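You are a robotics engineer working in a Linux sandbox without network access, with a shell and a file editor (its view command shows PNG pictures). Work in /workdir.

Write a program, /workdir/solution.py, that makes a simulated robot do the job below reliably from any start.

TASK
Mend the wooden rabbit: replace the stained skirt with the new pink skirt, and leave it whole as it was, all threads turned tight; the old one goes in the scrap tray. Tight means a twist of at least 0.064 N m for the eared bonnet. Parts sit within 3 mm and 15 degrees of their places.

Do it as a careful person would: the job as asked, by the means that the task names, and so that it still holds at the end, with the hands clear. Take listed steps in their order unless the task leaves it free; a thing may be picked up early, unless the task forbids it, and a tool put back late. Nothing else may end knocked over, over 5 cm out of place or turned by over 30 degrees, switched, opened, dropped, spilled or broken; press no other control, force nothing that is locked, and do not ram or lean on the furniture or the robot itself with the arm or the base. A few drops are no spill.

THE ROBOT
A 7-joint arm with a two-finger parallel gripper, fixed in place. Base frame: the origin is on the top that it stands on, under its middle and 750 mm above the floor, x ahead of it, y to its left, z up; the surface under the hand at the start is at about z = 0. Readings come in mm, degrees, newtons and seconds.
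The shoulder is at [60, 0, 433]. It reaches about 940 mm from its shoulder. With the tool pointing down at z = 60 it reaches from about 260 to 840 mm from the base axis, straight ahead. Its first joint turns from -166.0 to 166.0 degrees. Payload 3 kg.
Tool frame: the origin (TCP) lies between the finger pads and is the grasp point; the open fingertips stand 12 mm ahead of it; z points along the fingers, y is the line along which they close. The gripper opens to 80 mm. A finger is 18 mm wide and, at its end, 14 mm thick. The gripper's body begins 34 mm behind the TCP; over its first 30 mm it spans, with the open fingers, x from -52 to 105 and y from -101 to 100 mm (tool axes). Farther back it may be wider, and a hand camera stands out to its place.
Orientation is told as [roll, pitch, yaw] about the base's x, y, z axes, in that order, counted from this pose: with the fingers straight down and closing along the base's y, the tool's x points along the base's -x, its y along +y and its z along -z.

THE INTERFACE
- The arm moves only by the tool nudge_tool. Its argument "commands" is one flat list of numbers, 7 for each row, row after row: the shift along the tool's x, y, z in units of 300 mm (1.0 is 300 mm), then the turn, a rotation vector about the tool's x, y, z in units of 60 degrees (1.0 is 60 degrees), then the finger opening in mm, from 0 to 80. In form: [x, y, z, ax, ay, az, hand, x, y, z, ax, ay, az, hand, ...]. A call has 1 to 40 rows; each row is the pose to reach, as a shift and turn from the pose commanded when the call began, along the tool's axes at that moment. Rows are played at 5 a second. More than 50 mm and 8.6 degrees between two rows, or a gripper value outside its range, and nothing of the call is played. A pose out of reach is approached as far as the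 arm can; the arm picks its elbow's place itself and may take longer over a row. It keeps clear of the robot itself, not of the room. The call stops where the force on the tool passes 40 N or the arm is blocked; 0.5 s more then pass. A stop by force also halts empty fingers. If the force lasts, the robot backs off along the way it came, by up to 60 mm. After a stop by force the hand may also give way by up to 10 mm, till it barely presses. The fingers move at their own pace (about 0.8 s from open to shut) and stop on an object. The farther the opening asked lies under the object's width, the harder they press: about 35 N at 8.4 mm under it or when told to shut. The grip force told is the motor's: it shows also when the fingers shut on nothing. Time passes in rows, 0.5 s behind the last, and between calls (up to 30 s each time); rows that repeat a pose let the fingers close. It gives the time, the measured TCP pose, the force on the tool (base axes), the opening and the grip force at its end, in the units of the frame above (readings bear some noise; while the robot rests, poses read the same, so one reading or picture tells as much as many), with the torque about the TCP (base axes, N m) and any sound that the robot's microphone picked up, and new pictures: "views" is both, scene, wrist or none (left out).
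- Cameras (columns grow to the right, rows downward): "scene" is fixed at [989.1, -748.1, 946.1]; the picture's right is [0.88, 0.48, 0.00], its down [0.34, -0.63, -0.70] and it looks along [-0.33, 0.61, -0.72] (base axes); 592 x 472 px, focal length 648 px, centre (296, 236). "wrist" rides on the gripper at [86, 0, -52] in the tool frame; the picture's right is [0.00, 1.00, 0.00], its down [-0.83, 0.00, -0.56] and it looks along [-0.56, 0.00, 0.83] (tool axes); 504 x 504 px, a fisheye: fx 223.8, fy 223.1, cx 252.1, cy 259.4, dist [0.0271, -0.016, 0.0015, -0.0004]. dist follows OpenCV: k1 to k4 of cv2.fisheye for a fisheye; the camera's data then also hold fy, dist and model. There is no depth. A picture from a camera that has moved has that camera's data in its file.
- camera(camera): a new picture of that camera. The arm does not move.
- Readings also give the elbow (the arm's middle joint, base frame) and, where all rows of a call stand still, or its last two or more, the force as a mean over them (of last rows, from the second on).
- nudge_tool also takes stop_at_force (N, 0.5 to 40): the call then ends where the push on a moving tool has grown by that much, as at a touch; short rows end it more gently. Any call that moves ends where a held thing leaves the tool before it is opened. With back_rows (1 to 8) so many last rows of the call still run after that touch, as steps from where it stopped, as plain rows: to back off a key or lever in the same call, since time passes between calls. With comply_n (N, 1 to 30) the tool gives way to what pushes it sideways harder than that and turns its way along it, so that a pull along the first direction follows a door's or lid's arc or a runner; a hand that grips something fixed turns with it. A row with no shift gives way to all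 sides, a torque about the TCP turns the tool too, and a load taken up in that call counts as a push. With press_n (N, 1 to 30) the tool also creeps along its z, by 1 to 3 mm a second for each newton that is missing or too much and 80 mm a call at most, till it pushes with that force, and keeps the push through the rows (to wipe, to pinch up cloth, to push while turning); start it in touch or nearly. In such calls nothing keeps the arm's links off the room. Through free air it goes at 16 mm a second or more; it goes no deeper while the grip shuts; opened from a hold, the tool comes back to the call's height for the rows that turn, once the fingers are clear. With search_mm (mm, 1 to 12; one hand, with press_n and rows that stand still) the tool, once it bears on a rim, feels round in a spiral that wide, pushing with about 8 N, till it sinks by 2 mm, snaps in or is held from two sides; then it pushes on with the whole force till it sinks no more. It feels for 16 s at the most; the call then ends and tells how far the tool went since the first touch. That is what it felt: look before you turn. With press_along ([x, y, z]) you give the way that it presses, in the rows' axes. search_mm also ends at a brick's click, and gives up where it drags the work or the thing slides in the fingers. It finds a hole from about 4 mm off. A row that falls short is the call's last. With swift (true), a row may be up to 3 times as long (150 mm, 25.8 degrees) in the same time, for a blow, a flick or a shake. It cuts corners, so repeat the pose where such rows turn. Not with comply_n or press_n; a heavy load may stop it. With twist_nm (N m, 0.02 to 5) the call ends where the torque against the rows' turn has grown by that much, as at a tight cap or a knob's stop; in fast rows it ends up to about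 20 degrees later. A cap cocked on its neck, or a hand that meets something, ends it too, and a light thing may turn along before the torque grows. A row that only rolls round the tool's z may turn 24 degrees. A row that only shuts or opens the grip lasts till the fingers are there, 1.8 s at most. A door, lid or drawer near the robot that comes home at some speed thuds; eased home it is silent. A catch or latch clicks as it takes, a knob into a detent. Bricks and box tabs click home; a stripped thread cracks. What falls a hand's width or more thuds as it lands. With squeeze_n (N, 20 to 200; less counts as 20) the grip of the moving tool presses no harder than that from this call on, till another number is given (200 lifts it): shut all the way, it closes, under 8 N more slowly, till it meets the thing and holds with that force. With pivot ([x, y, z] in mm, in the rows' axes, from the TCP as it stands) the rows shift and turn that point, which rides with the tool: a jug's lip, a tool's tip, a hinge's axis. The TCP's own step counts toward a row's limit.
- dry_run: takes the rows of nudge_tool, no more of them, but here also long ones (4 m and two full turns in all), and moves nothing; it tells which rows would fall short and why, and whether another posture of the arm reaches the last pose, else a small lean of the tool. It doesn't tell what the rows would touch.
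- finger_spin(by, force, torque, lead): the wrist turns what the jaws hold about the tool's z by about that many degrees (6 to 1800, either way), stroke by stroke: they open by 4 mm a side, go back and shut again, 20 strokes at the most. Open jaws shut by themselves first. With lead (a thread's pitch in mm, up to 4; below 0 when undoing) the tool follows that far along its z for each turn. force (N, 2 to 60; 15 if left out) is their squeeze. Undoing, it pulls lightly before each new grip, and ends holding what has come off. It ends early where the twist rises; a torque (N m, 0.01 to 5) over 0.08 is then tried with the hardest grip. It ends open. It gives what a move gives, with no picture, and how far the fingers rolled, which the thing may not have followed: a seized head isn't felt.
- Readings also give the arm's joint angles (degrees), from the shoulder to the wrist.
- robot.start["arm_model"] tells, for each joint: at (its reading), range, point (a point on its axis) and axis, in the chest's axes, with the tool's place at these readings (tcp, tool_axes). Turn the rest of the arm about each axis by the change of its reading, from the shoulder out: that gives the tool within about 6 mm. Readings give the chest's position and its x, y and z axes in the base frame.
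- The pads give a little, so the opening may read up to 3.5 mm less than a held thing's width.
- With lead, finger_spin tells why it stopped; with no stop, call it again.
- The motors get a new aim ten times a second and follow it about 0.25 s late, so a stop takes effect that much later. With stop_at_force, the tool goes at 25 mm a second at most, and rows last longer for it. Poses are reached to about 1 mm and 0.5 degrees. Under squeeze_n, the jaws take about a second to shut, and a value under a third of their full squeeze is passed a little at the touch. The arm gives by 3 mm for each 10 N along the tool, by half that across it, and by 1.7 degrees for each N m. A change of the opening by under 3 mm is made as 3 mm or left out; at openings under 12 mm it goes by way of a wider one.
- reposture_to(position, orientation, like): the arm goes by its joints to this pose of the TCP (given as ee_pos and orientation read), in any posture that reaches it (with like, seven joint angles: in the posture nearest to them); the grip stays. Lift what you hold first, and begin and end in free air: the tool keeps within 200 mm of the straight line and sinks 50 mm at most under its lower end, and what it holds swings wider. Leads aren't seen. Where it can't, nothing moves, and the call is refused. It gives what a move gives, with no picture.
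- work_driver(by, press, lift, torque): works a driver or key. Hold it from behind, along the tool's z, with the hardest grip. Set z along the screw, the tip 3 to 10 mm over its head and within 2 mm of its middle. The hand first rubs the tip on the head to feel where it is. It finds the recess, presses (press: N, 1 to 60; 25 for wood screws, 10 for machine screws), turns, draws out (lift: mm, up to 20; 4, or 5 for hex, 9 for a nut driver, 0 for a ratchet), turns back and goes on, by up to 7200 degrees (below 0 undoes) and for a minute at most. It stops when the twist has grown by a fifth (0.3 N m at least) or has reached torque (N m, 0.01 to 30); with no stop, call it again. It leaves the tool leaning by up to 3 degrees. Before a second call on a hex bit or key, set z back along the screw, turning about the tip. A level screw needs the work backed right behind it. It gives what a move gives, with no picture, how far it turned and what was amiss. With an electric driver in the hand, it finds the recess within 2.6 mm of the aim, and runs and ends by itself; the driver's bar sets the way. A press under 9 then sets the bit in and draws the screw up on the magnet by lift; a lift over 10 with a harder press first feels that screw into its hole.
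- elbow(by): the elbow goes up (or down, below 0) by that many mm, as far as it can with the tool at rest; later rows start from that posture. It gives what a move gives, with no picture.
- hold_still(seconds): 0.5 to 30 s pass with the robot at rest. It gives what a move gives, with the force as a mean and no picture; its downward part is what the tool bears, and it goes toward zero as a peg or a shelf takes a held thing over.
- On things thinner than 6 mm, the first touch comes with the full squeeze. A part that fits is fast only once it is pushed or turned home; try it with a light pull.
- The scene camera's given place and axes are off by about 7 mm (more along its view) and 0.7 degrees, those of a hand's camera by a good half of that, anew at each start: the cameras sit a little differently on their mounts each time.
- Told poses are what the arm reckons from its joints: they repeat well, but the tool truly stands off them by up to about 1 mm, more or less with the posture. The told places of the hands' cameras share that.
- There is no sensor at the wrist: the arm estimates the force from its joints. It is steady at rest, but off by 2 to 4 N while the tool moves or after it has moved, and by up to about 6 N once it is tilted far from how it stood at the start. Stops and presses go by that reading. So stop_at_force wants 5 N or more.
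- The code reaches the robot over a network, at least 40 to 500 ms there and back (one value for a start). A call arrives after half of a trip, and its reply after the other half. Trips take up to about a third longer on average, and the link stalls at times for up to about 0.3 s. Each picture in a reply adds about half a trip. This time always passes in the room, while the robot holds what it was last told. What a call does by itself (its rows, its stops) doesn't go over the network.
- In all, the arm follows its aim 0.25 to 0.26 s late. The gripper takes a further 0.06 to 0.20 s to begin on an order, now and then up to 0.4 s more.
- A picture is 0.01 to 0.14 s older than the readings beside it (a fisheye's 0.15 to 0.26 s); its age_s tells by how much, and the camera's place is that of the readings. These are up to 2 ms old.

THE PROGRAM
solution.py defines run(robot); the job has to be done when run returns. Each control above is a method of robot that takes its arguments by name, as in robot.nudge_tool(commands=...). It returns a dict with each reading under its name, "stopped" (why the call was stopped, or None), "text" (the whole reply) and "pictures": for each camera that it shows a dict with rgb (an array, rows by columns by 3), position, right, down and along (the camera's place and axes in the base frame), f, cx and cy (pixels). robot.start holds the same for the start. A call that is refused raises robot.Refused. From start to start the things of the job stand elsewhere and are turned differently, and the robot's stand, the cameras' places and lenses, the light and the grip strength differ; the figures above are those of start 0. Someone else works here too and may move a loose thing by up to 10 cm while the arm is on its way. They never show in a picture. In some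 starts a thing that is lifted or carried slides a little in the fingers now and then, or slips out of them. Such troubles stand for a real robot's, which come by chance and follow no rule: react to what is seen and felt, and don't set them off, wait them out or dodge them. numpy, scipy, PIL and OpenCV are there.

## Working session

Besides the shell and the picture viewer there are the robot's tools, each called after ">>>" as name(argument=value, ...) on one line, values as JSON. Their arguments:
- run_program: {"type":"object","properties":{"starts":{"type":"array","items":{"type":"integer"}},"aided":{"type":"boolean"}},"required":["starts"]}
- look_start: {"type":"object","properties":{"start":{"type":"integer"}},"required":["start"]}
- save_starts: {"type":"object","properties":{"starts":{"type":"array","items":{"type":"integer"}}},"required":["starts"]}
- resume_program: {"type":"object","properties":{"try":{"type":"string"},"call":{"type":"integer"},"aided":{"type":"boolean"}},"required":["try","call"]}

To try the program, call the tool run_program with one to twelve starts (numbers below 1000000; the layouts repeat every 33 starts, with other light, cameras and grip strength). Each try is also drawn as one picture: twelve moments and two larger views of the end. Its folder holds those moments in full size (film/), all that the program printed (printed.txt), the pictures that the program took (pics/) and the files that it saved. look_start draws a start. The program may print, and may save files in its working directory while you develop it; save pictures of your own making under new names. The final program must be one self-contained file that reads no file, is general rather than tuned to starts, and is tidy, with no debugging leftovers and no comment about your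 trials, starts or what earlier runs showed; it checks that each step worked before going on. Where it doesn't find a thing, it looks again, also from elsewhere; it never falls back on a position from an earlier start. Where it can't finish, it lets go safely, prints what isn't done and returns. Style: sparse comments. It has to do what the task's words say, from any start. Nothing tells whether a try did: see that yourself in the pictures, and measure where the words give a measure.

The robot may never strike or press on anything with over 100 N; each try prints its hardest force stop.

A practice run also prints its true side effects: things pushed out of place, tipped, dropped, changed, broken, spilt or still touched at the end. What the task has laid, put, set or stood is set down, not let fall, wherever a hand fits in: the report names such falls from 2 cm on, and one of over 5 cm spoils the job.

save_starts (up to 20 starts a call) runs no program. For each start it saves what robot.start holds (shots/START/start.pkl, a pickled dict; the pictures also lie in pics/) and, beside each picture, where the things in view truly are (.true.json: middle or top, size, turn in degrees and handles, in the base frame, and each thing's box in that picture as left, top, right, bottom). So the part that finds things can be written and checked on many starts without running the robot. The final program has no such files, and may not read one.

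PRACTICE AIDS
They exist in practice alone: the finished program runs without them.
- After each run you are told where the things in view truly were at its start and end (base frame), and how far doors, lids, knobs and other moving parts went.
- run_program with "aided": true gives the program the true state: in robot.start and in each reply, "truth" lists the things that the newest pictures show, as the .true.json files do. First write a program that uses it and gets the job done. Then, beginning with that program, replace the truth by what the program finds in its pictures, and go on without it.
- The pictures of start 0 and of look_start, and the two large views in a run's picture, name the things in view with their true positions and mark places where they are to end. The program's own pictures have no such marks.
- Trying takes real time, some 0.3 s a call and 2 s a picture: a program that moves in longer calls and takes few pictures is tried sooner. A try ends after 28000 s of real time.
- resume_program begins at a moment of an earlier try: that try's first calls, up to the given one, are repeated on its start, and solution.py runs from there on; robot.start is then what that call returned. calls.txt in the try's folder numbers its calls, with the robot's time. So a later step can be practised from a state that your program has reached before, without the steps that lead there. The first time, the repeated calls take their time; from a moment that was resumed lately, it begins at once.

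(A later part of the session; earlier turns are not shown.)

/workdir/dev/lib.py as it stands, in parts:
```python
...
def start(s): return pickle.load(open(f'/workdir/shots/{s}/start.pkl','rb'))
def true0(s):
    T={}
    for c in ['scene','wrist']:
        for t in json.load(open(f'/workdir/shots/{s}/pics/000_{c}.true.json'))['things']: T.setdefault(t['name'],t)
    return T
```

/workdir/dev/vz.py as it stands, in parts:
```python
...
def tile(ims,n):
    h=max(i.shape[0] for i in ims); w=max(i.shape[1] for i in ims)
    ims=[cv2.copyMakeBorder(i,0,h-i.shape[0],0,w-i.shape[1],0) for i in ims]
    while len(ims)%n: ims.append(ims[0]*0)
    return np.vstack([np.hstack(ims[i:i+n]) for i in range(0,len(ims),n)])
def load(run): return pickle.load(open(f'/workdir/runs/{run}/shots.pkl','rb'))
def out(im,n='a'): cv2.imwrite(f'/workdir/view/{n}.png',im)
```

```bash
cd /workdir; cat dev/lib.py; cat dev/vz.py; cat dev/base0.py; cat shots/0/pics/000_scene.true.json | head -150
```

```text
import glob,pickle,json,time,sys
_src=''.join(open(f).read() for f in sorted(glob.glob('/workdir/src/*.py')))
open('/workdir/dev/sol.py','w').write(_src)
sys.path.insert(0,'/workdir/dev')
from sol import *
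import sol
def start(s): return pickle.load(open(f'/workdir/shots/{s}/start.pkl','rb'))
def true0(s):
    T={}
    for c in ['scene','wrist']:
        for t in json.load(open(f'/workdir/shots/{s}/pics/000_{c}.true.json'))['things']: T.setdefault(t['name'],t)
    return T
import numpy as np, cv2, pickle, json, sys
sys.path.insert(0,'/workdir/dev')
def proj(pic,X):
    d=np.asarray(X,float)-pic['position']
    x=d@pic['right']; y=d@pic['down']; z=d@pic['along']
    if pic.get('model')=='fisheye':
        r=np.hypot(x,y)+1e-9; t=np.arctan2(r,z); k=pic['dist']
        td=t*(1+k[0]*t**2+k[1]*t**4+k[2]*t**6+k[3]*t**8)
        return np.stack([pic['cx']+pic['f']*td*x/r,pic['cy']+pic['fy']*td*y/r],-1)
    return np.stack([pic['cx']+pic['f']*x/z,pic['cy']+pic['f']*y/z],-1)
def plane(pic,o,u,v,ur,vr,s=4,grid=10):
    U,V=np.meshgrid(np.arange(ur[0],ur[1],1/s),np.arange(vr[1],vr[0],-1/s))
    X=np.asarray(o)+U[...,None]*np.asarray(u)+V[...,None]*np.asarray(v)
    m=proj(pic,X).astype(np.float32)
    im=cv2.remap(np.ascontiguousarray(pic['rgb'][:,:,::-1]),m[...,0],m[...,1],cv2.INTER_CUBIC)
    if grid:
        ov=im.copy()
        for a in range(int(np.ceil(ur[0]/grid))*grid,int(ur[1]),grid):
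            x=int((a-ur[0])*s); cv2.line(ov,(x,0),(x,im.shape[0]),(0,255,255) if a==0 else (255,255,255),1)
        for a in range(int(np.ceil(vr[0]/grid))*grid,int(vr[1]),grid):
            y=int((vr[1]-a)*s); cv2.line(ov,(0,y),(im.shape[1],y),(255,255,255),1)
        im=cv2.addWeighted(im,0.75,ov,0.25,0)
        for a in range(int(np.ceil(vr[0]/grid))*grid,int(vr[1]),grid):
            cv2.putText(im,str(a),(0,int((vr[1]-a)*s)),0,0.35,(0,255,0),1)
        for a in range(int(np.ceil(ur[0]/grid))*grid,int(ur[1]),grid*2):
            cv2.putText(im,str(a),(int((a-ur[0])*s),10),0,0.35,(0,255,0),1)
    return im
def side(pic,c,ur=(-45,45),vr=(0,235),s=4):
    d=np.array([c[0],c[1],0])-pic['position']; d[2]=0; d/=np.linalg.norm(d)
    return plane(pic,[c[0],c[1],0],[d[1],-d[0],0],[0,0,1],ur,vr,s)
def tile(ims,n):
    h=max(i.shape[0] for i in ims); w=max(i.shape[1] for i in ims)
    ims=[cv2.copyMakeBorder(i,0,h-i.shape[0],0,w-i.shape[1],0) for i in ims]
    while len(ims)%n: ims.append(ims[0]*0)
    return np.vstack([np.hstack(ims[i:i+n]) for i in range(0,len(ims),n)])
def load(run): return pickle.load(open(f'/workdir/runs/{run}/shots.pkl','rb'))
def out(im,n='a'): cv2.imwrite(f'/workdir/view/{n}.png',im)
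import numpy as np, pickle, time
from scipy.spatial.transform import Rotation as Rot
DOWN=np.diag([-1.,1,-1])
def unit(v): v=np.asarray(v,float); return v/np.linalg.norm(v)
def rv(v): return Rot.from_rotvec(v).as_matrix()
def rot_of(o): return Rot.from_euler('xyz',o,degrees=True).as_matrix()@DOWN
def euler_of(R): return Rot.from_matrix(R@DOWN).as_euler('xyz',degrees=True)
def aim(heading,dip):
    h,d=np.radians([heading,dip])
    u=np.array([np.cos(h),np.sin(h),0]); w=np.array([0,0,1.])
    z=u*np.cos(d)-w*np.sin(d); x=u*np.sin(d)+w*np.cos(d)
    return np.column_stack([x,np.cross(z,x),z])
class Kin:
    def __init__(s,start):
        m=start['arm_model']; C=np.array(start['chest axes']).T; o=np.array(start['chest position'])
        s.at=np.array(m['at']); s.lim=np.array(m['range'])
        s.P=np.array(m['point'])@C.T+o; A=np.array(m['axis'])@C.T; s.A=A/np.linalg.norm(A,axis=1)[:,None]
        s.p=C@m['tcp']+o; s.R=C@np.array(m['tool_axes']).T
    def fk(s,q):
        R=np.eye(3); t=np.zeros(3); P=[];A=[]
        for i in range(7):
            P.append(R@s.P[i]+t); A.append(R@s.A[i])
            Q=rv(s.A[i]*np.radians(q[i]-s.at[i])); t=t+R@(s.P[i]-Q@s.P[i]); R=R@Q
        return R@s.p+t,R@s.R,np.array(P),np.array(A)
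    def ik(s,p,R,q,n=100):
        q=np.array(q,float); mid=s.lim.mean(1); half=(s.lim[:,1]-s.lim[:,0])/2
        for k in range(n):
            pp,RR,P,A=s.fk(q)
            e=np.r_[(p-pp)/300,Rot.from_matrix(R@RR.T).as_rotvec()]
            J=np.vstack([np.cross(A,pp-P).T/300,A.T])
            Ji=J.T@np.linalg.inv(J@J.T+1e-3*np.eye(6))
            g=-((q-mid)/half)**3*0.3*(k<n-15)
            d=Ji@e+(np.eye(7)-Ji@J)@g
            d*=min(1,0.3/max(abs(d).max(),1e-9))
            q=np.clip(q+np.degrees(d),s.lim[:,0],s.lim[:,1])
        return q,np.linalg.norm(e)*300,(half-abs(q-mid)).min()
class Arm:
    def __init__(s,robot):
        s.r=robot; s.shots=[]; s.take(robot.start); s.grip=min(80,s.last['width']+0.1) if s.last['finger_force']<1 else 0
        s.cp,s.cR=s.p.copy(),s.R.copy()
    def take(s,r,tag=None):
        s.last=r; s.p=np.array(r['ee_pos'],float); s.R=rot_of(r['orientation']); s.q=np.array(r['joint angles'])
        if r.get('pictures'):
            s.shots.append(dict(p=s.p,R=s.R,q=s.q,width=r['width'],pictures=r['pictures'],truth=r.get('truth')))
        return r
    def rows(s,poses,**kw):
        rows=[list(s.cR.T@(p-s.cp)/300)+list(Rot.from_matrix(s.cR.T@R).as_rotvec(degrees=True)/60)+[s.grip] for p,R in poses]
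        r=s.take(s.r.nudge_tool(commands=[float(v) for r in rows for v in r],**kw))
        if r['stopped'] or 'out of reach' in r['text'] or 'press_n' in kw or 'comply_n' in kw: s.cp,s.cR=s.p.copy(),s.R.copy()
        else: s.cp,s.cR=poses[-1]
        return r
    def move(s,p=None,R=None,grip=None,step=40,turn=7,hold=1,**kw):
        p=s.cp if p is None else np.array(p,float); R=s.cR if R is None else R
        if grip is not None: s.grip=grip
        d=p-s.cp; w=Rot.from_matrix(s.cR.T@R).as_rotvec()
        n=int(max(1,np.ceil(np.linalg.norm(d)/step),np.ceil(np.degrees(np.linalg.norm(w))/turn)))
        if n+hold>40:
            k2={k:v for k,v in kw.items() if k!='views'}
            r=s.move(s.cp+d/2,s.cR@rv(w/2),step=step,turn=turn,hold=0,**k2)
            if r['stopped']: return r
            return s.move(p,R,None,step,turn,hold,**kw)
        return s.rows([(s.cp+d*min(1,i/n),s.cR@rv(w*min(1,i/n))) for i in range(1,n+1+hold)],**kw)
    def spin(s,deg,dz=0,rate=8,**kw):
        n=int(np.ceil(abs(deg)/rate))
        return s.rows([(s.cp+[0,0,dz*i/n],rv([0,0,np.radians(deg)*i/n])@s.cR) for i in range(1,n+1)],**kw)
    def look(s,c='wrist'):
        r=s.r.camera(camera=c)
        s.shots.append(dict(p=s.p,R=s.R,q=s.q,width=s.last['width'],pictures=r['pictures'],truth=r.get('truth')))
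        return r
    def posture(s,p,R,like=None):
        kw={} if like is None else dict(like=[float(v) for v in like])
        r=s.take(s.r.reposture_to(position=[float(v) for v in p],orientation=[float(v) for v in euler_of(R)],**kw))
        s.cp,s.cR=np.array(p,float),R
        return r
    def save(s,n='shots.pkl'): pickle.dump(s.shots,open(n,'wb'))
def truth(r,name):
    T=r['truth']
    if isinstance(T,dict): T=T.get('things',T)
    for t in T:
        if t['name']==name: return t
def top(yaw): return rv([0,0,np.radians(yaw)])@DOWN
def brief(a,tag,*names):
    r=a.last; s='%s t%.1f p%s yaw%.1f F%s T%s w%.1f ff%.0f j7 %.0f stop=%s'%(tag,r['time'],r['ee_pos'],r['orientation'][2],r['force'],r['ft_torque'],r['width'],r['finger_force'],a.q[6],(r['stopped'] or '')[:45])
    known={'stopped','text','time','ee_pos','orientation','force','ft_torque','width','finger_force','joint angles','elbow',"joints allow a turn about the tool's z of",'chest position','chest axes','truth','pictures'}
    ex={k:v for k,v in r.items() if k not in known and not k.startswith(('stopped','mean f'))}
    if ex: s+=' '+str(ex)
    for n in names:
        t=[t for t in r.get('truth',[]) if n in t['name']]
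        if t: t=t[0]; s+=' | %s %s y%d t%d'%(n,[int(v) for v in t['centre']],t['yaw'],t['tilt'])
    print(s)
{"time_s": 0.0, "things": [{"name": "rabbit stand", "centre": [641.0, -31.0, 86.0], "size": [104.0, 104.0, 171.0], "yaw": 39.0, "tilt": 0, "foot_top_z": [0.0, 171.0], "box": [291, 263, 346, 306]}, {"name": "pink skirt", "centre": [700.0, -213.0, 25.0], "size": [56.0, 56.0, 50.0], "yaw": 13.0, "tilt": 0, "foot_top_z": [0.0, 50.0], "box": [284, 346, 318, 387]}, {"name": "blue bodice", "centre": [644.0, -34.0, 91.0], "size": [55.0, 42.0, 38.0], "yaw": 39.0, "tilt": 0, "foot_top_z": [72.0, 110.0], "box": [305, 245, 334, 268]}, {"name": "ruff collar", "centre": [641.0, -31.0, 115.0], "size": [44.0, 44.0, 10.0], "yaw": 39.0, "tilt": 0, "foot_top_z": [110.0, 120.0], "box": [307, 239, 332, 254]}, {"name": "wooden rabbit head", "centre": [644.0, -34.0, 140.0], "size": [45.0, 52.0, 40.0], "yaw": 39.0, "tilt": 0, "foot_top_z": [120.0, 160.0], "box": [307, 231, 333, 249]}, {"name": "eared bonnet", "centre": [641.0, -31.0, 194.0], "size": [54.0, 54.0, 66.0], "yaw": 39.0, "tilt": 0, "foot_top_z": [161.0, 227.0], "box": [304, 194, 336, 236]}, {"name": "stained skirt", "centre": [641.0, -31.0, 47.0], "size": [56.0, 56.0, 50.0], "yaw": 39.0, "tilt": 0, "foot_top_z": [22.0, 72.0], "box": [303, 263, 334, 289]}, {"name": "scrap tray", "top": [660.0, 125.0, 4.0], "size": [114.0, 94.0], "yaw": 90.0}, {"name": "doll ear", "centre": [269.0, -163.0, 224.0], "moves": "turns", "axis": [-0.84, 0.54, 0.0], "pivot": [245.0, -200.0, 209.0], "now": 0.1, "shut_open": [-60.0, 60.0], "box": [63, 163, 120, 194]}, {"name": "ball of yarn", "centre": [379.0, 67.0, 104.0], "size": [155.0, 82.0, 78.0], "yaw": -70.0, "tilt": 9, "foot_top_z": [59.0, 149.0], "box": [200, 140, 246, 204]}, {"name": "ball of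 yarn", "centre": [448.0, 1.0, 49.0], "size": [155.0, 82.0, 78.0], "yaw": -83.0, "tilt": 4, "foot_top_z": [5.0, 93.0], "box": [210, 190, 264, 255]}, {"name": "ball of yarn", "centre": [337.0, -14.0, 53.0], "size": [155.0, 82.0, 78.0], "yaw": 110.0, "tilt": 14, "foot_top_z": [-4.0, 110.0], "box": [162, 173, 209, 241]}, {"name": "doll ear", "centre": [195.0, -161.0, 224.0], "moves": "turns", "axis": [-0.87, -0.49, 0.0], "pivot": [217.0, -200.0, 209.0], "now": 0.1, "shut_open": [-60.0, 60.0], "box": [45, 143, 68, 186]}, {"name": "wicker basket", "centre": [390.0, 70.0, 43.0], "size": [340.0, 245.0, 85.0], "yaw": -82.0, "tilt": 0, "foot_top_z": [0.0, 85.0], "box": [141, 126, 309, 272]}, {"name": "far doll arm", "centre": [297.0, -209.0, 67.0], "moves": "turns", "axis": [-1.0, 0.03, 0.0], "pivot": [272.0, -209.0, 132.0], "now": 0.0, "shut_open": [-40.0, 170.0], "box": [79, 227, 123, 289]}, {"name": "ball of yarn", "centre": [427.0, 153.0, 55.0], "size": [155.0, 82.0, 78.0], "yaw": 99.0, "tilt": 17, "foot_top_z": [-7.0, 117.0], "box": [242, 149, 290, 197]}]}
```

View /workdir/start0/pics/000_scene.png

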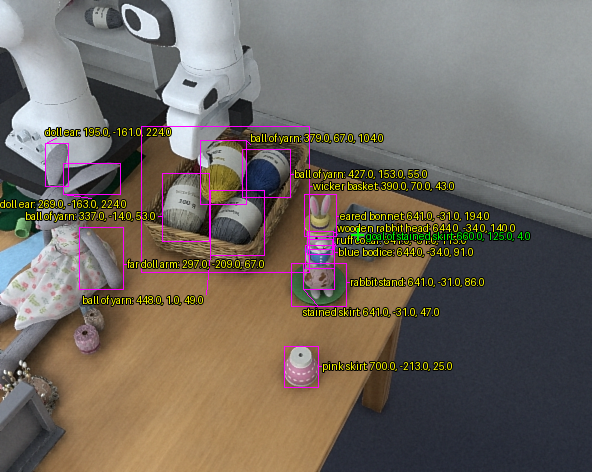

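View /workdir/start0/pics/000_wrist.png

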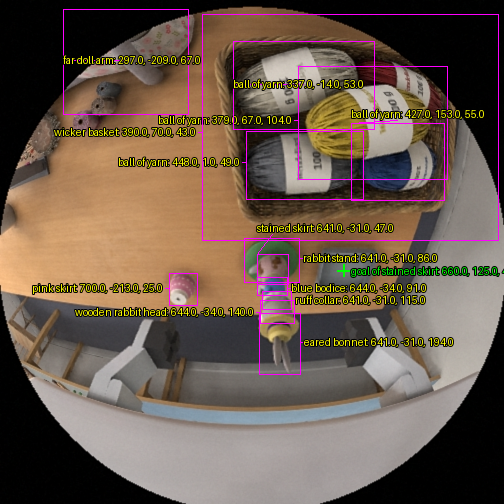

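```bash
cd /workdir; cat > dev/m1.py <<'E'
import sys; sys.path.insert(0,'/workdir/dev')
from lib import *
from vz import *
for s in range(33):
    st=start(s); T=true0(s)
    g=lambda n:(np.round(T[n].get('centre',T[n].get('top'))[:2]).astype(int).tolist(),T[n]['yaw']) if n in T else None
    print(s,'stand',g('rabbit stand'),'pink',g('pink skirt'),'tray',g('scrap tray'),'basket',g('wicker basket'),'ee',st['ee_pos'],st['orientation'], 'cam',np.round(st['pictures']['scene']['position']))
ims=[]
for s in [1,3,7,8,10,11,13,15,21,25,30,18]:
    im=start(s)['pictures']['scene']['rgb'][:,:,::-1].copy(); cv2.putText(im,str(s),(5,25),0,0.9,(0,255,0),2); ims.append(im)
out(tile(ims,3))
E
python dev/m1.py
```

```text
0 stand ([641, -31], 39.0) pink ([700, -213], 13.0) tray ([660, 125], 90.0) basket ([390, 70], -82.0) ee [481.3, -63.3, 302.2] [0.0, 0.0, 0.0] cam [ 989. -748.  946.]
1 stand ([719, -58], 89.0) pink ([619, -234], 96.0) tray ([660, 125], 90.0) basket ([390, 70], -82.0) ee [422.6, 238.7, 346.1] [0.0, 0.0, -0.1] cam [ 180. -412.  732.]
2 stand ([666, -167], 70.0) pink ([732, -22], 62.0) tray ([660, 125], 90.0) basket None ee [412.5, -130.8, 358.8] [0.0, 0.0, 0.0] cam [1038.  384.  630.]
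3 stand ([633, -61], 106.0) pink ([608, -181], -51.0) tray ([660, 125], 90.0) basket ([390, 70], -82.0) ee [338.0, 262.1, 377.5] [0.0, 0.0, -0.1] cam [648. 605. 725.]
4 stand ([617, -38], 68.0) pink ([721, -221], -18.0) tray ([660, 125], 90.0) basket None ee [400.1, 390.3, 349.3] [0.0, 0.0, 0.0] cam [ 779. 1024.  908.]
5 stand ([697, -44], 92.0) pink ([585, -176], -127.0) tray ([660, 125], 90.0) basket ([390, 70], -82.0) ee [415.8, 250.4, 395.1] [0.0, -0.1, 0.0] cam [696. 618. 697.]
6 stand ([627, -32], 82.0) pink ([664, -219], -88.0) tray ([660, 125], 90.0) basket ([390, 70], -82.0) ee [454.7, 245.4, 302.1] [0.0, 0.0, -0.1] cam [1482. -427. 1333.]
7 stand ([408, -72], 8.0) pink ([395, 54], -40.0) tray ([575, -10], 0.0) basket None ee [273.2, -343.4, 306.8] [0.1, 0.0, 0.0] cam [251. 528. 643.]
8 stand ([332, -31], -16.0) pink ([261, 160], 66.0) tray ([575, -10], 0.0) basket ([520, 260], -172.0) ee [464.8, 254.0, 349.9] [0.0, 0.0, 0.0] cam [ 18. 594. 707.]
9 stand ([679, -62], 149.0) pink ([682, -215], 62.0) tray ([660, 125], 90.0) basket ([390, 70], -82.0) ee [478.9, 236.5, 351.1] [0.0, 0.0, 0.0] cam [1140.  284.  648.]
10 stand ([342, -2], -36.0) pink ([172, 69], -104.0) tray ([525, -10], 0.0) basket ([470, 260], -172.0) ee [485.0, -20.9, 307.0] [0.0, 0.0, -0.1] cam [ 652. -616.  509.]
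11 stand ([28, -265], -68.0) pink ([-50, -462], 9.0) tray ([-10, -575], -90.0) basket None ee [-105.3, -473.9, 360.1] [0.0, 0.0, 0.0] cam [  124. -1207.   963.]
12 stand ([716, -28], 85.0) pink ([596, -4], 35.0) tray ([660, 125], 90.0) basket None ee [359.8, -331.5, 336.7] [0.0, 0.0, 0.0] cam [ 432. -713.  665.]
13 stand ([405, 10], -39.0) pink ([216, -70], 156.0) tray ([575, -10], 0.0) basket ([520, 260], -172.0) ee [392.8, 142.7, 368.9] [0.0, 0.0, 0.0] cam [ 899. -620.  966.]
14 stand ([701, -180], 71.0) pink ([654, -34], 14.0) tray ([660, 125], 90.0) basket ([390, 70], -82.0) ee [421.4, 240.9, 400.4] [0.0, -0.1, 0.0] cam [564. 474. 845.]
15 stand ([269, 188], 52.0) pink ([146, 225], -22.0) tray ([343, 329], 45.0) basket None ee [383.3, 173.6, 390.3] [0.0, 0.0, 0.0] cam [ 486. 1033.  892.]
16 stand ([434, 36], 9.0) pink ([305, 18], 142.0) tray ([575, -10], 0.0) basket None ee [487.2, -95.0, 380.6] [0.0, 0.0, -0.1] cam [ 725. -726.  975.]
17 stand ([657, -56], 29.0) pink ([570, -184], 13.0) tray ([660, 125], 90.0) basket ([390, 70], -82.0) ee [424.0, 40.4, 387.1] [0.0, 0.0, 0.0] cam [ 753. -995. 1314.]
18 stand ([401, 31], 14.0) pink ([284, 27], -55.0) tray ([575, -10], 0.0) basket None ee [324.6, -287.5, 404.7] [0.0, -0.2, -0.3] cam [  91. -686.  638.]
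19 stand ([672, -12], 98.0) pink ([653, -221], -164.0) tray ([660, 125], 90.0) basket ([390, 70], -82.0) ee [453.5, 21.1, 344.0] [0.0, 0.0, 0.0] cam [ 331. -537.  712.]
20 stand ([635, -21], 110.0) pink ([607, -201], 37.0) tray ([660, 125], 90.0) basket None ee [414.8, -290.9, 339.0] [0.0, 0.0, 0.0] cam [ 621. -618.  722.]
21 stand ([647, -124], 141.0) pink ([583, -266], 94.0) tray ([660, 125], 90.0) basket None ee [432.8, -334.0, 338.8] [0.1, 0.1, -0.1] cam [844. 481. 675.]
22 stand ([666, -183], 96.0) pink ([734, -20], -17.0) tray ([660, 125], 90.0) basket ([390, 70], -82.0) ee [420.9, 241.5, 342.6] [0.0, -0.1, 0.0] cam [659. 544. 746.]
23 stand ([642, -32], 65.0) pink ([479, -175], -80.0) tray ([660, 125], 90.0) basket ([390, 70], -82.0) ee [437.6, 146.4, 375.9] [0.0, 0.1, -0.1] cam [ 134. -455.  621.]
24 stand ([695, -29], 63.0) pink ([647, -194], -170.0) tray ([660, 125], 90.0) basket ([390, 70], -82.0) ee [434.3, 62.9, 360.0] [-0.1, 0.0, 0.1] cam [  74. -653.  930.]
25 stand ([715, -108], 69.0) pink ([539, -170], -39.0) tray ([660, 125], 90.0) basket None ee [403.9, -269.7, 357.6] [-0.2, 0.0, 0.0] cam [640. 599. 634.]
26 stand ([659, -102], 97.0) pink ([630, -285], 110.0) tray ([660, 125], 90.0) basket None ee [340.1, -345.8, 311.9] [0.0, 0.0, 0.0] cam [ 458. -728.  658.]
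27 stand ([668, -120], 128.0) pink ([536, -194], 79.0) tray ([660, 125], 90.0) basket ([390, 70], -82.0) ee [480.5, -68.8, 353.4] [0.0, 0.0, 0.0] cam [476. 549. 665.]
28 stand ([649, -26], 88.0) pink ([492, -177], 23.0) tray ([660, 125], 90.0) basket ([390, 70], -82.0) ee [482.3, 53.2, 347.7] [0.0, 0.0, 0.0] cam [ 167. -454.  659.]
29 stand ([667, -26], 107.0) pink ([690, -155], -136.0) tray ([660, 125], 90.0) basket None ee [433.0, -218.4, 370.1] [0.0, 0.0, 0.0] cam [ 946. -712.  955.]
30 stand ([298, -76], -10.0) pink ([271, 37], -109.0) tray ([525, -10], 0.0) basket None ee [343.7, -415.9, 358.0] [0.0, 0.0, 0.0] cam [ 685. -770.  669.]
31 stand ([731, -128], 60.0) pink ([707, -4], -106.0) tray ([660, 125], 90.0) basket None ee [377.5, -231.3, 393.7] [0.0, 0.0, 0.0] cam [1097.  383.  659.]
32 stand ([709, -57], 112.0) pink ([603, -171], -179.0) tray ([660, 125], 90.0) basket ([390, 70], -82.0) ee [528.6, -48.0, 382.4] [0.0, 0.0, 0.0] cam [665. 614. 576.]
```

View /workdir/view/a.png

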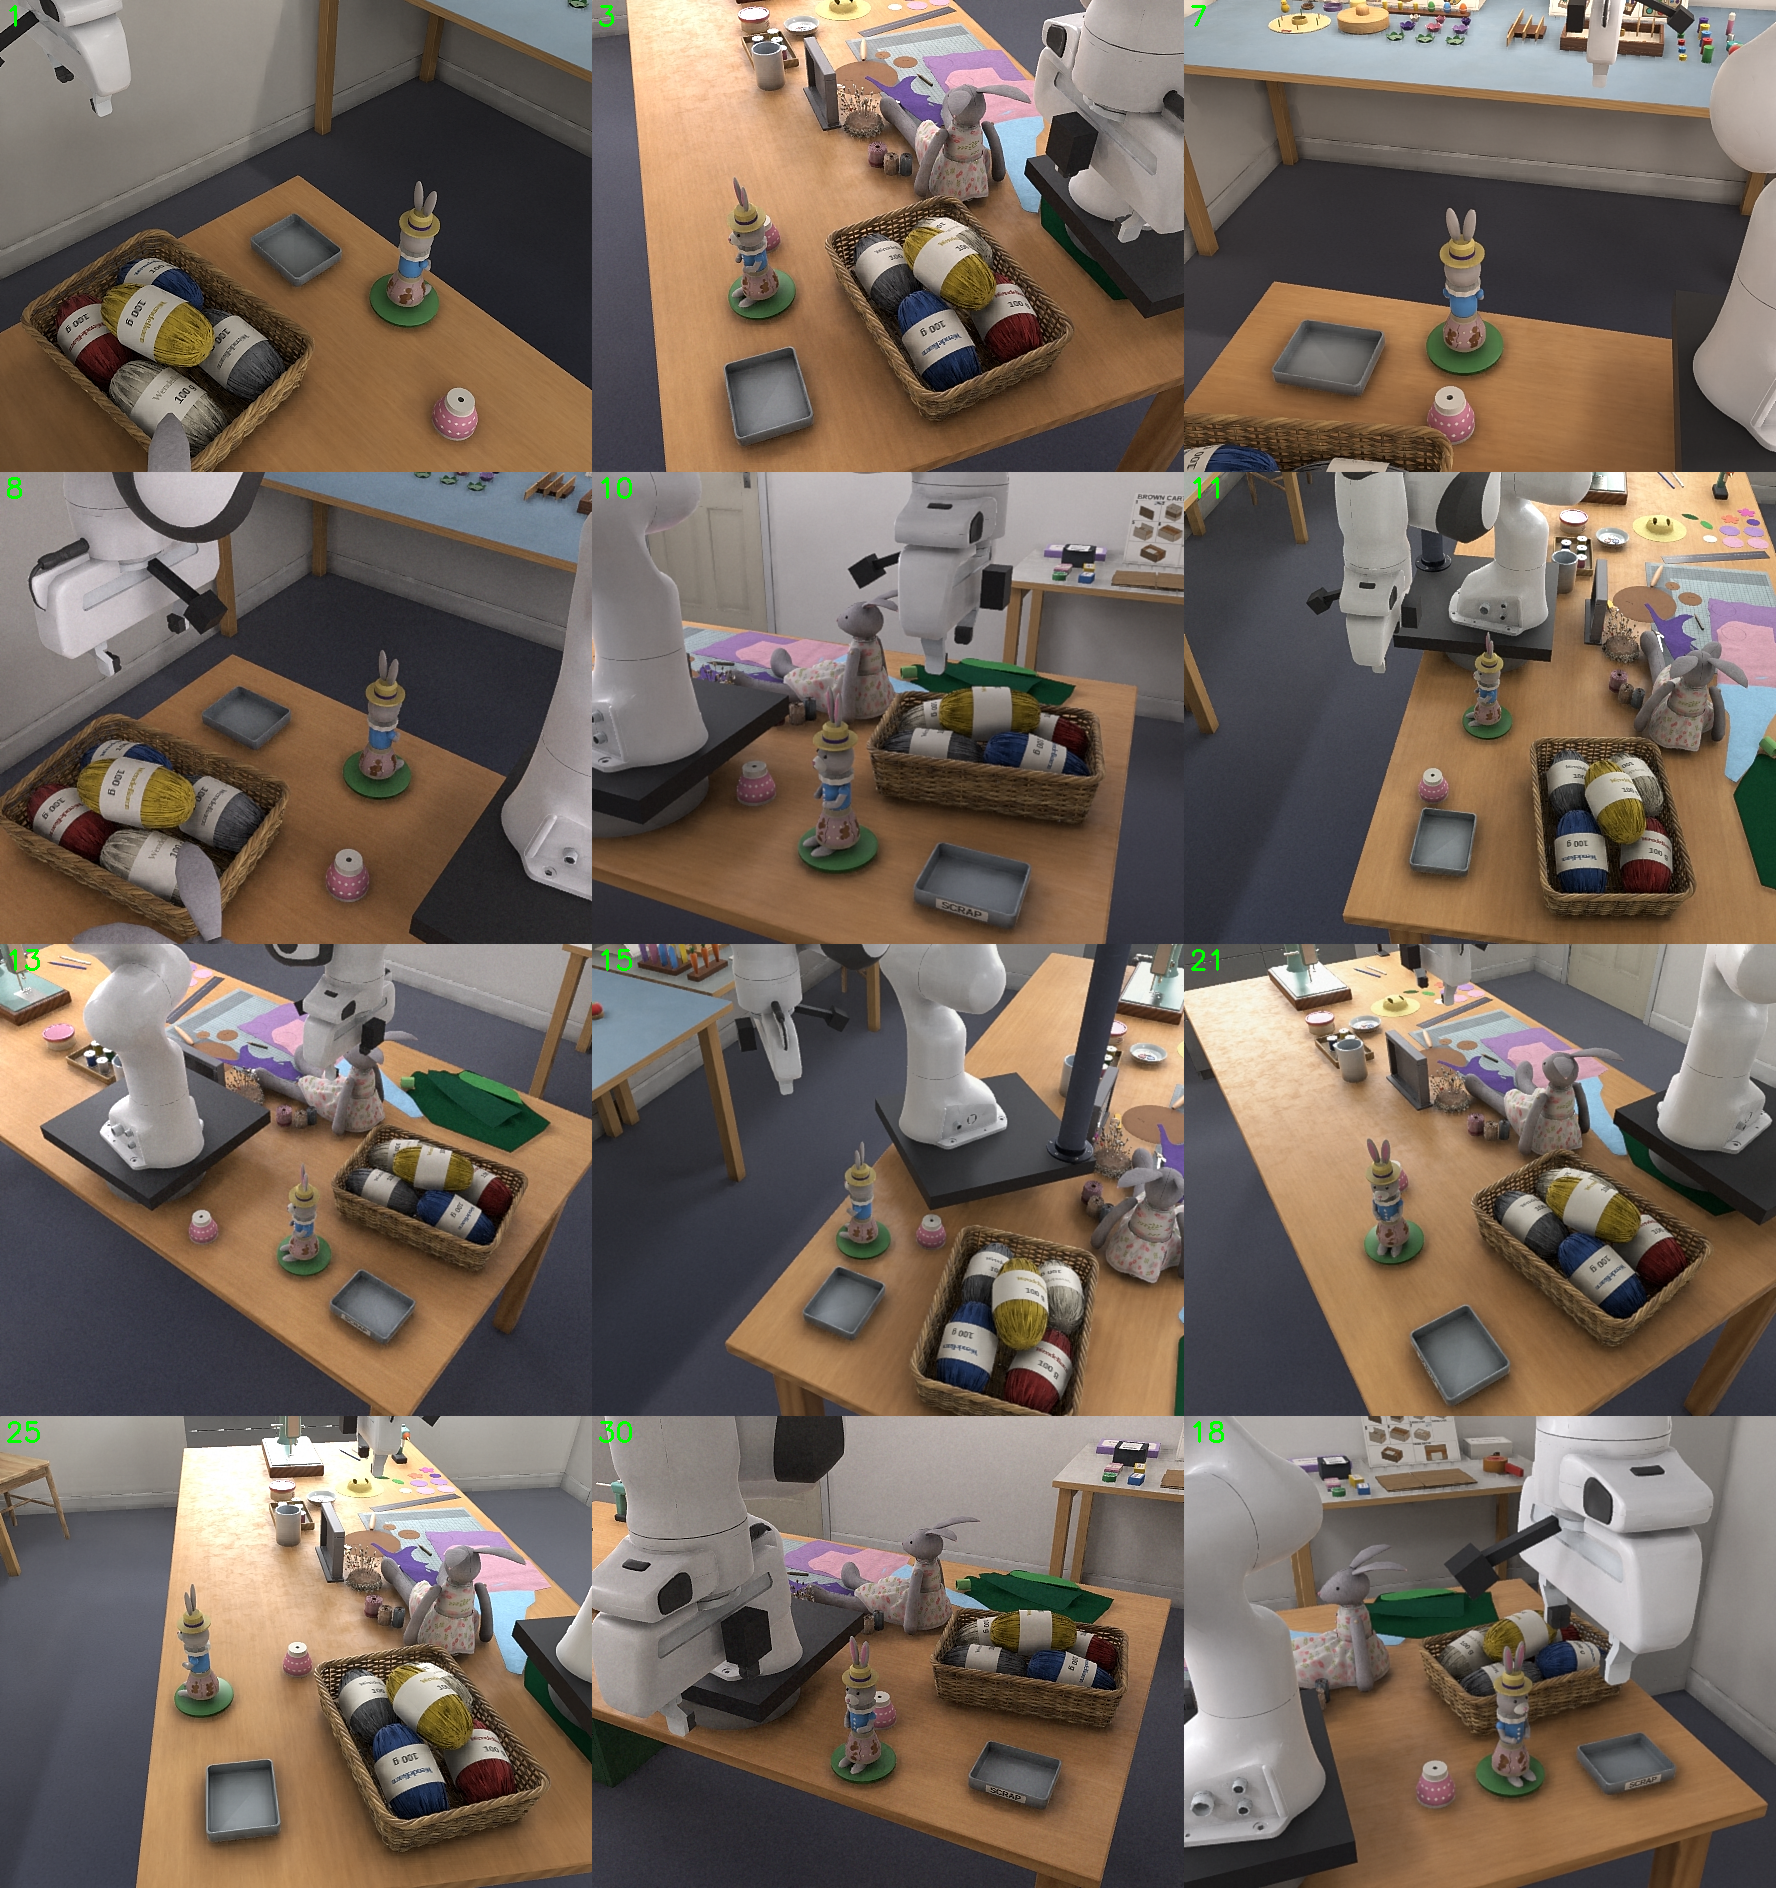

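```bash
cd /workdir; cat > dev/m2.py <<'E'
import sys; sys.path.insert(0,'/workdir/dev')
from vz import *
for run in ['003_start0','006_start0','007_start0','008_start0','011_start0']:
    S=load(run); print(run,len(S),[ (i,np.round(s['p']).astype(int).tolist(),list(s['pictures'])) for i,s in enumerate(S)])
S=load('007_start0')
ims=[]
for i,s in enumerate(S):
    if 'wrist' in s['pictures']:
        im=s['pictures']['wrist']['rgb'][:,:,::-1].copy(); cv2.putText(im,str(i),(5,25),0,0.9,(0,255,0),2); ims.append(im)
out(tile(ims[:12],4))
E
python dev/m2.py
```

```text
003_start0 12 [(0, [481, -63, 302], ['scene', 'wrist']), (1, [641, -31, 290], ['scene', 'wrist']), (2, [641, -31, 246], ['wrist']), (3, [641, -121, 260], ['scene']), (4, [641, -91, 150], ['scene', 'wrist']), (5, [641, -91, 99], ['scene', 'wrist']), (6, [641, -81, 150], ['scene', 'wrist']), (7, [667, -86, 150], ['scene', 'wrist']), (8, [666, -85, 110], ['scene', 'wrist']), (9, [611, -83, 149], ['scene', 'wrist']), (10, [705, -260, 364], ['scene']), (11, [705, -260, 364], ['scene'])]
006_start0 9 [(0, [641, -31, 249], ['wrist']), (1, [641, -31, 249], ['wrist']), (2, [560, -330, 100], ['wrist']), (3, [638, -32, 190], ['wrist']), (4, [640, -32, 142], ['wrist']), (5, [639, -31, 215], ['wrist']), (6, [640, -330, 62], ['wrist']), (7, [640, -62, 150], ['wrist']), (8, [640, -51, 100], ['wrist'])]
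007_start0 9 [(0, [640, -52, 100], ['wrist']), (1, [639, -31, 120], ['wrist']), (2, [640, -30, 190], ['wrist']), (3, [560, -171, 37], ['wrist']), (4, [639, -30, 100], ['wrist']), (5, [639, -30, 215], ['wrist']), (6, [631, -190, 46], ['wrist']), (7, [640, -31, 64], ['wrist']), (8, [640, -31, 145], ['wrist'])]
008_start0 16 [(0, [640, -80, 92], ['wrist']), (1, [640, -30, 72], ['wrist']), (2, [640, -30, 236], ['wrist']), (3, [660, 126, 60], ['scene', 'wrist']), (4, [658, -238, 70], ['wrist']), (5, [701, -213, 50], ['wrist']), (6, [642, -31, 233], ['wrist']), (7, [645, -214, 47], ['wrist']), (8, [621, -171, 27], ['wrist']), (9, [641, -29, 209], ['wrist']), (10, [560, -199, 36], ['wrist']), (11, [560, -149, 16], ['wrist']), (12, [637, -31, 199], ['wrist']), (13, [638, -375, 87], ['wrist']), (14, [642, -326, 21], ['wrist']), (15, [641, -30, 204], ['wrist'])]
011_start0 2 [(0, [640, -30, 43], ['wrist']), (1, [640, -31, 206], ['wrist'])]
```

View /workdir/view/a.png

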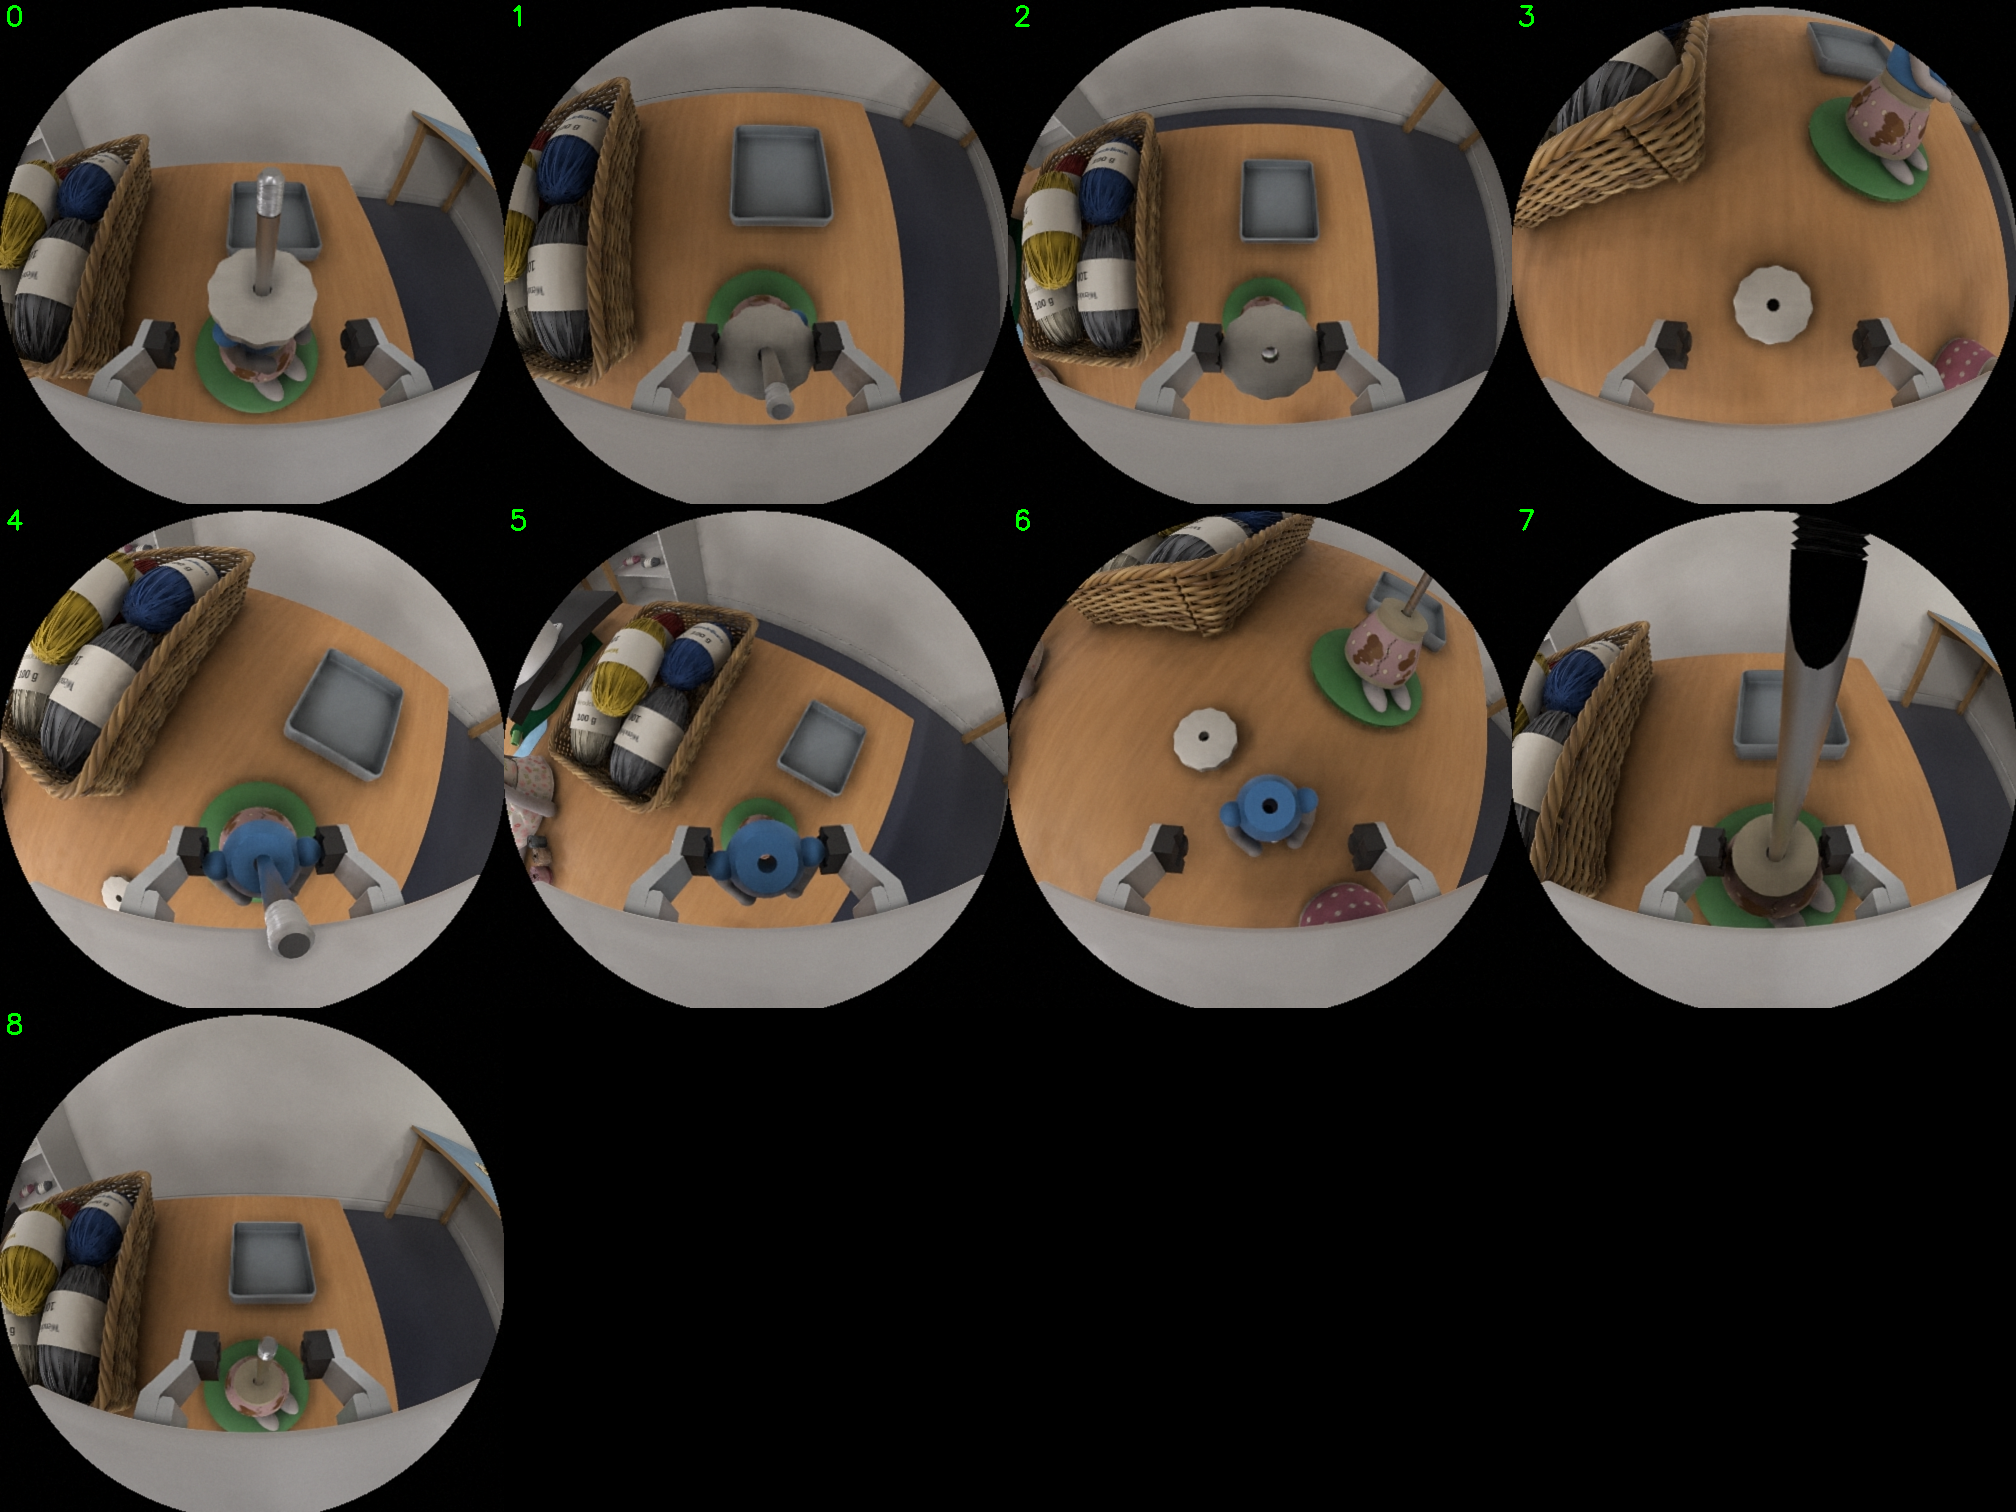

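```bash
cd /workdir; cat > dev/m2.py <<'E'
import sys; sys.path.insert(0,'/workdir/dev')
from vz import *
ims=[]
for run,idx in [('008_start0',[4,5,6,12,13,14,15]),('006_start0',[0,2,3,6]),('003_start0',[1])]:
  S=load(run)
  for i in idx:
    s=S[i]
    im=s['pictures']['wrist']['rgb'][:,:,::-1].copy(); cv2.putText(im,run[:3]+':'+str(i),(5,25),0,0.9,(0,255,0),2); ims.append(im)
out(tile(ims[:12],4))
E
python dev/m2.py
```

```text
(no output)
```

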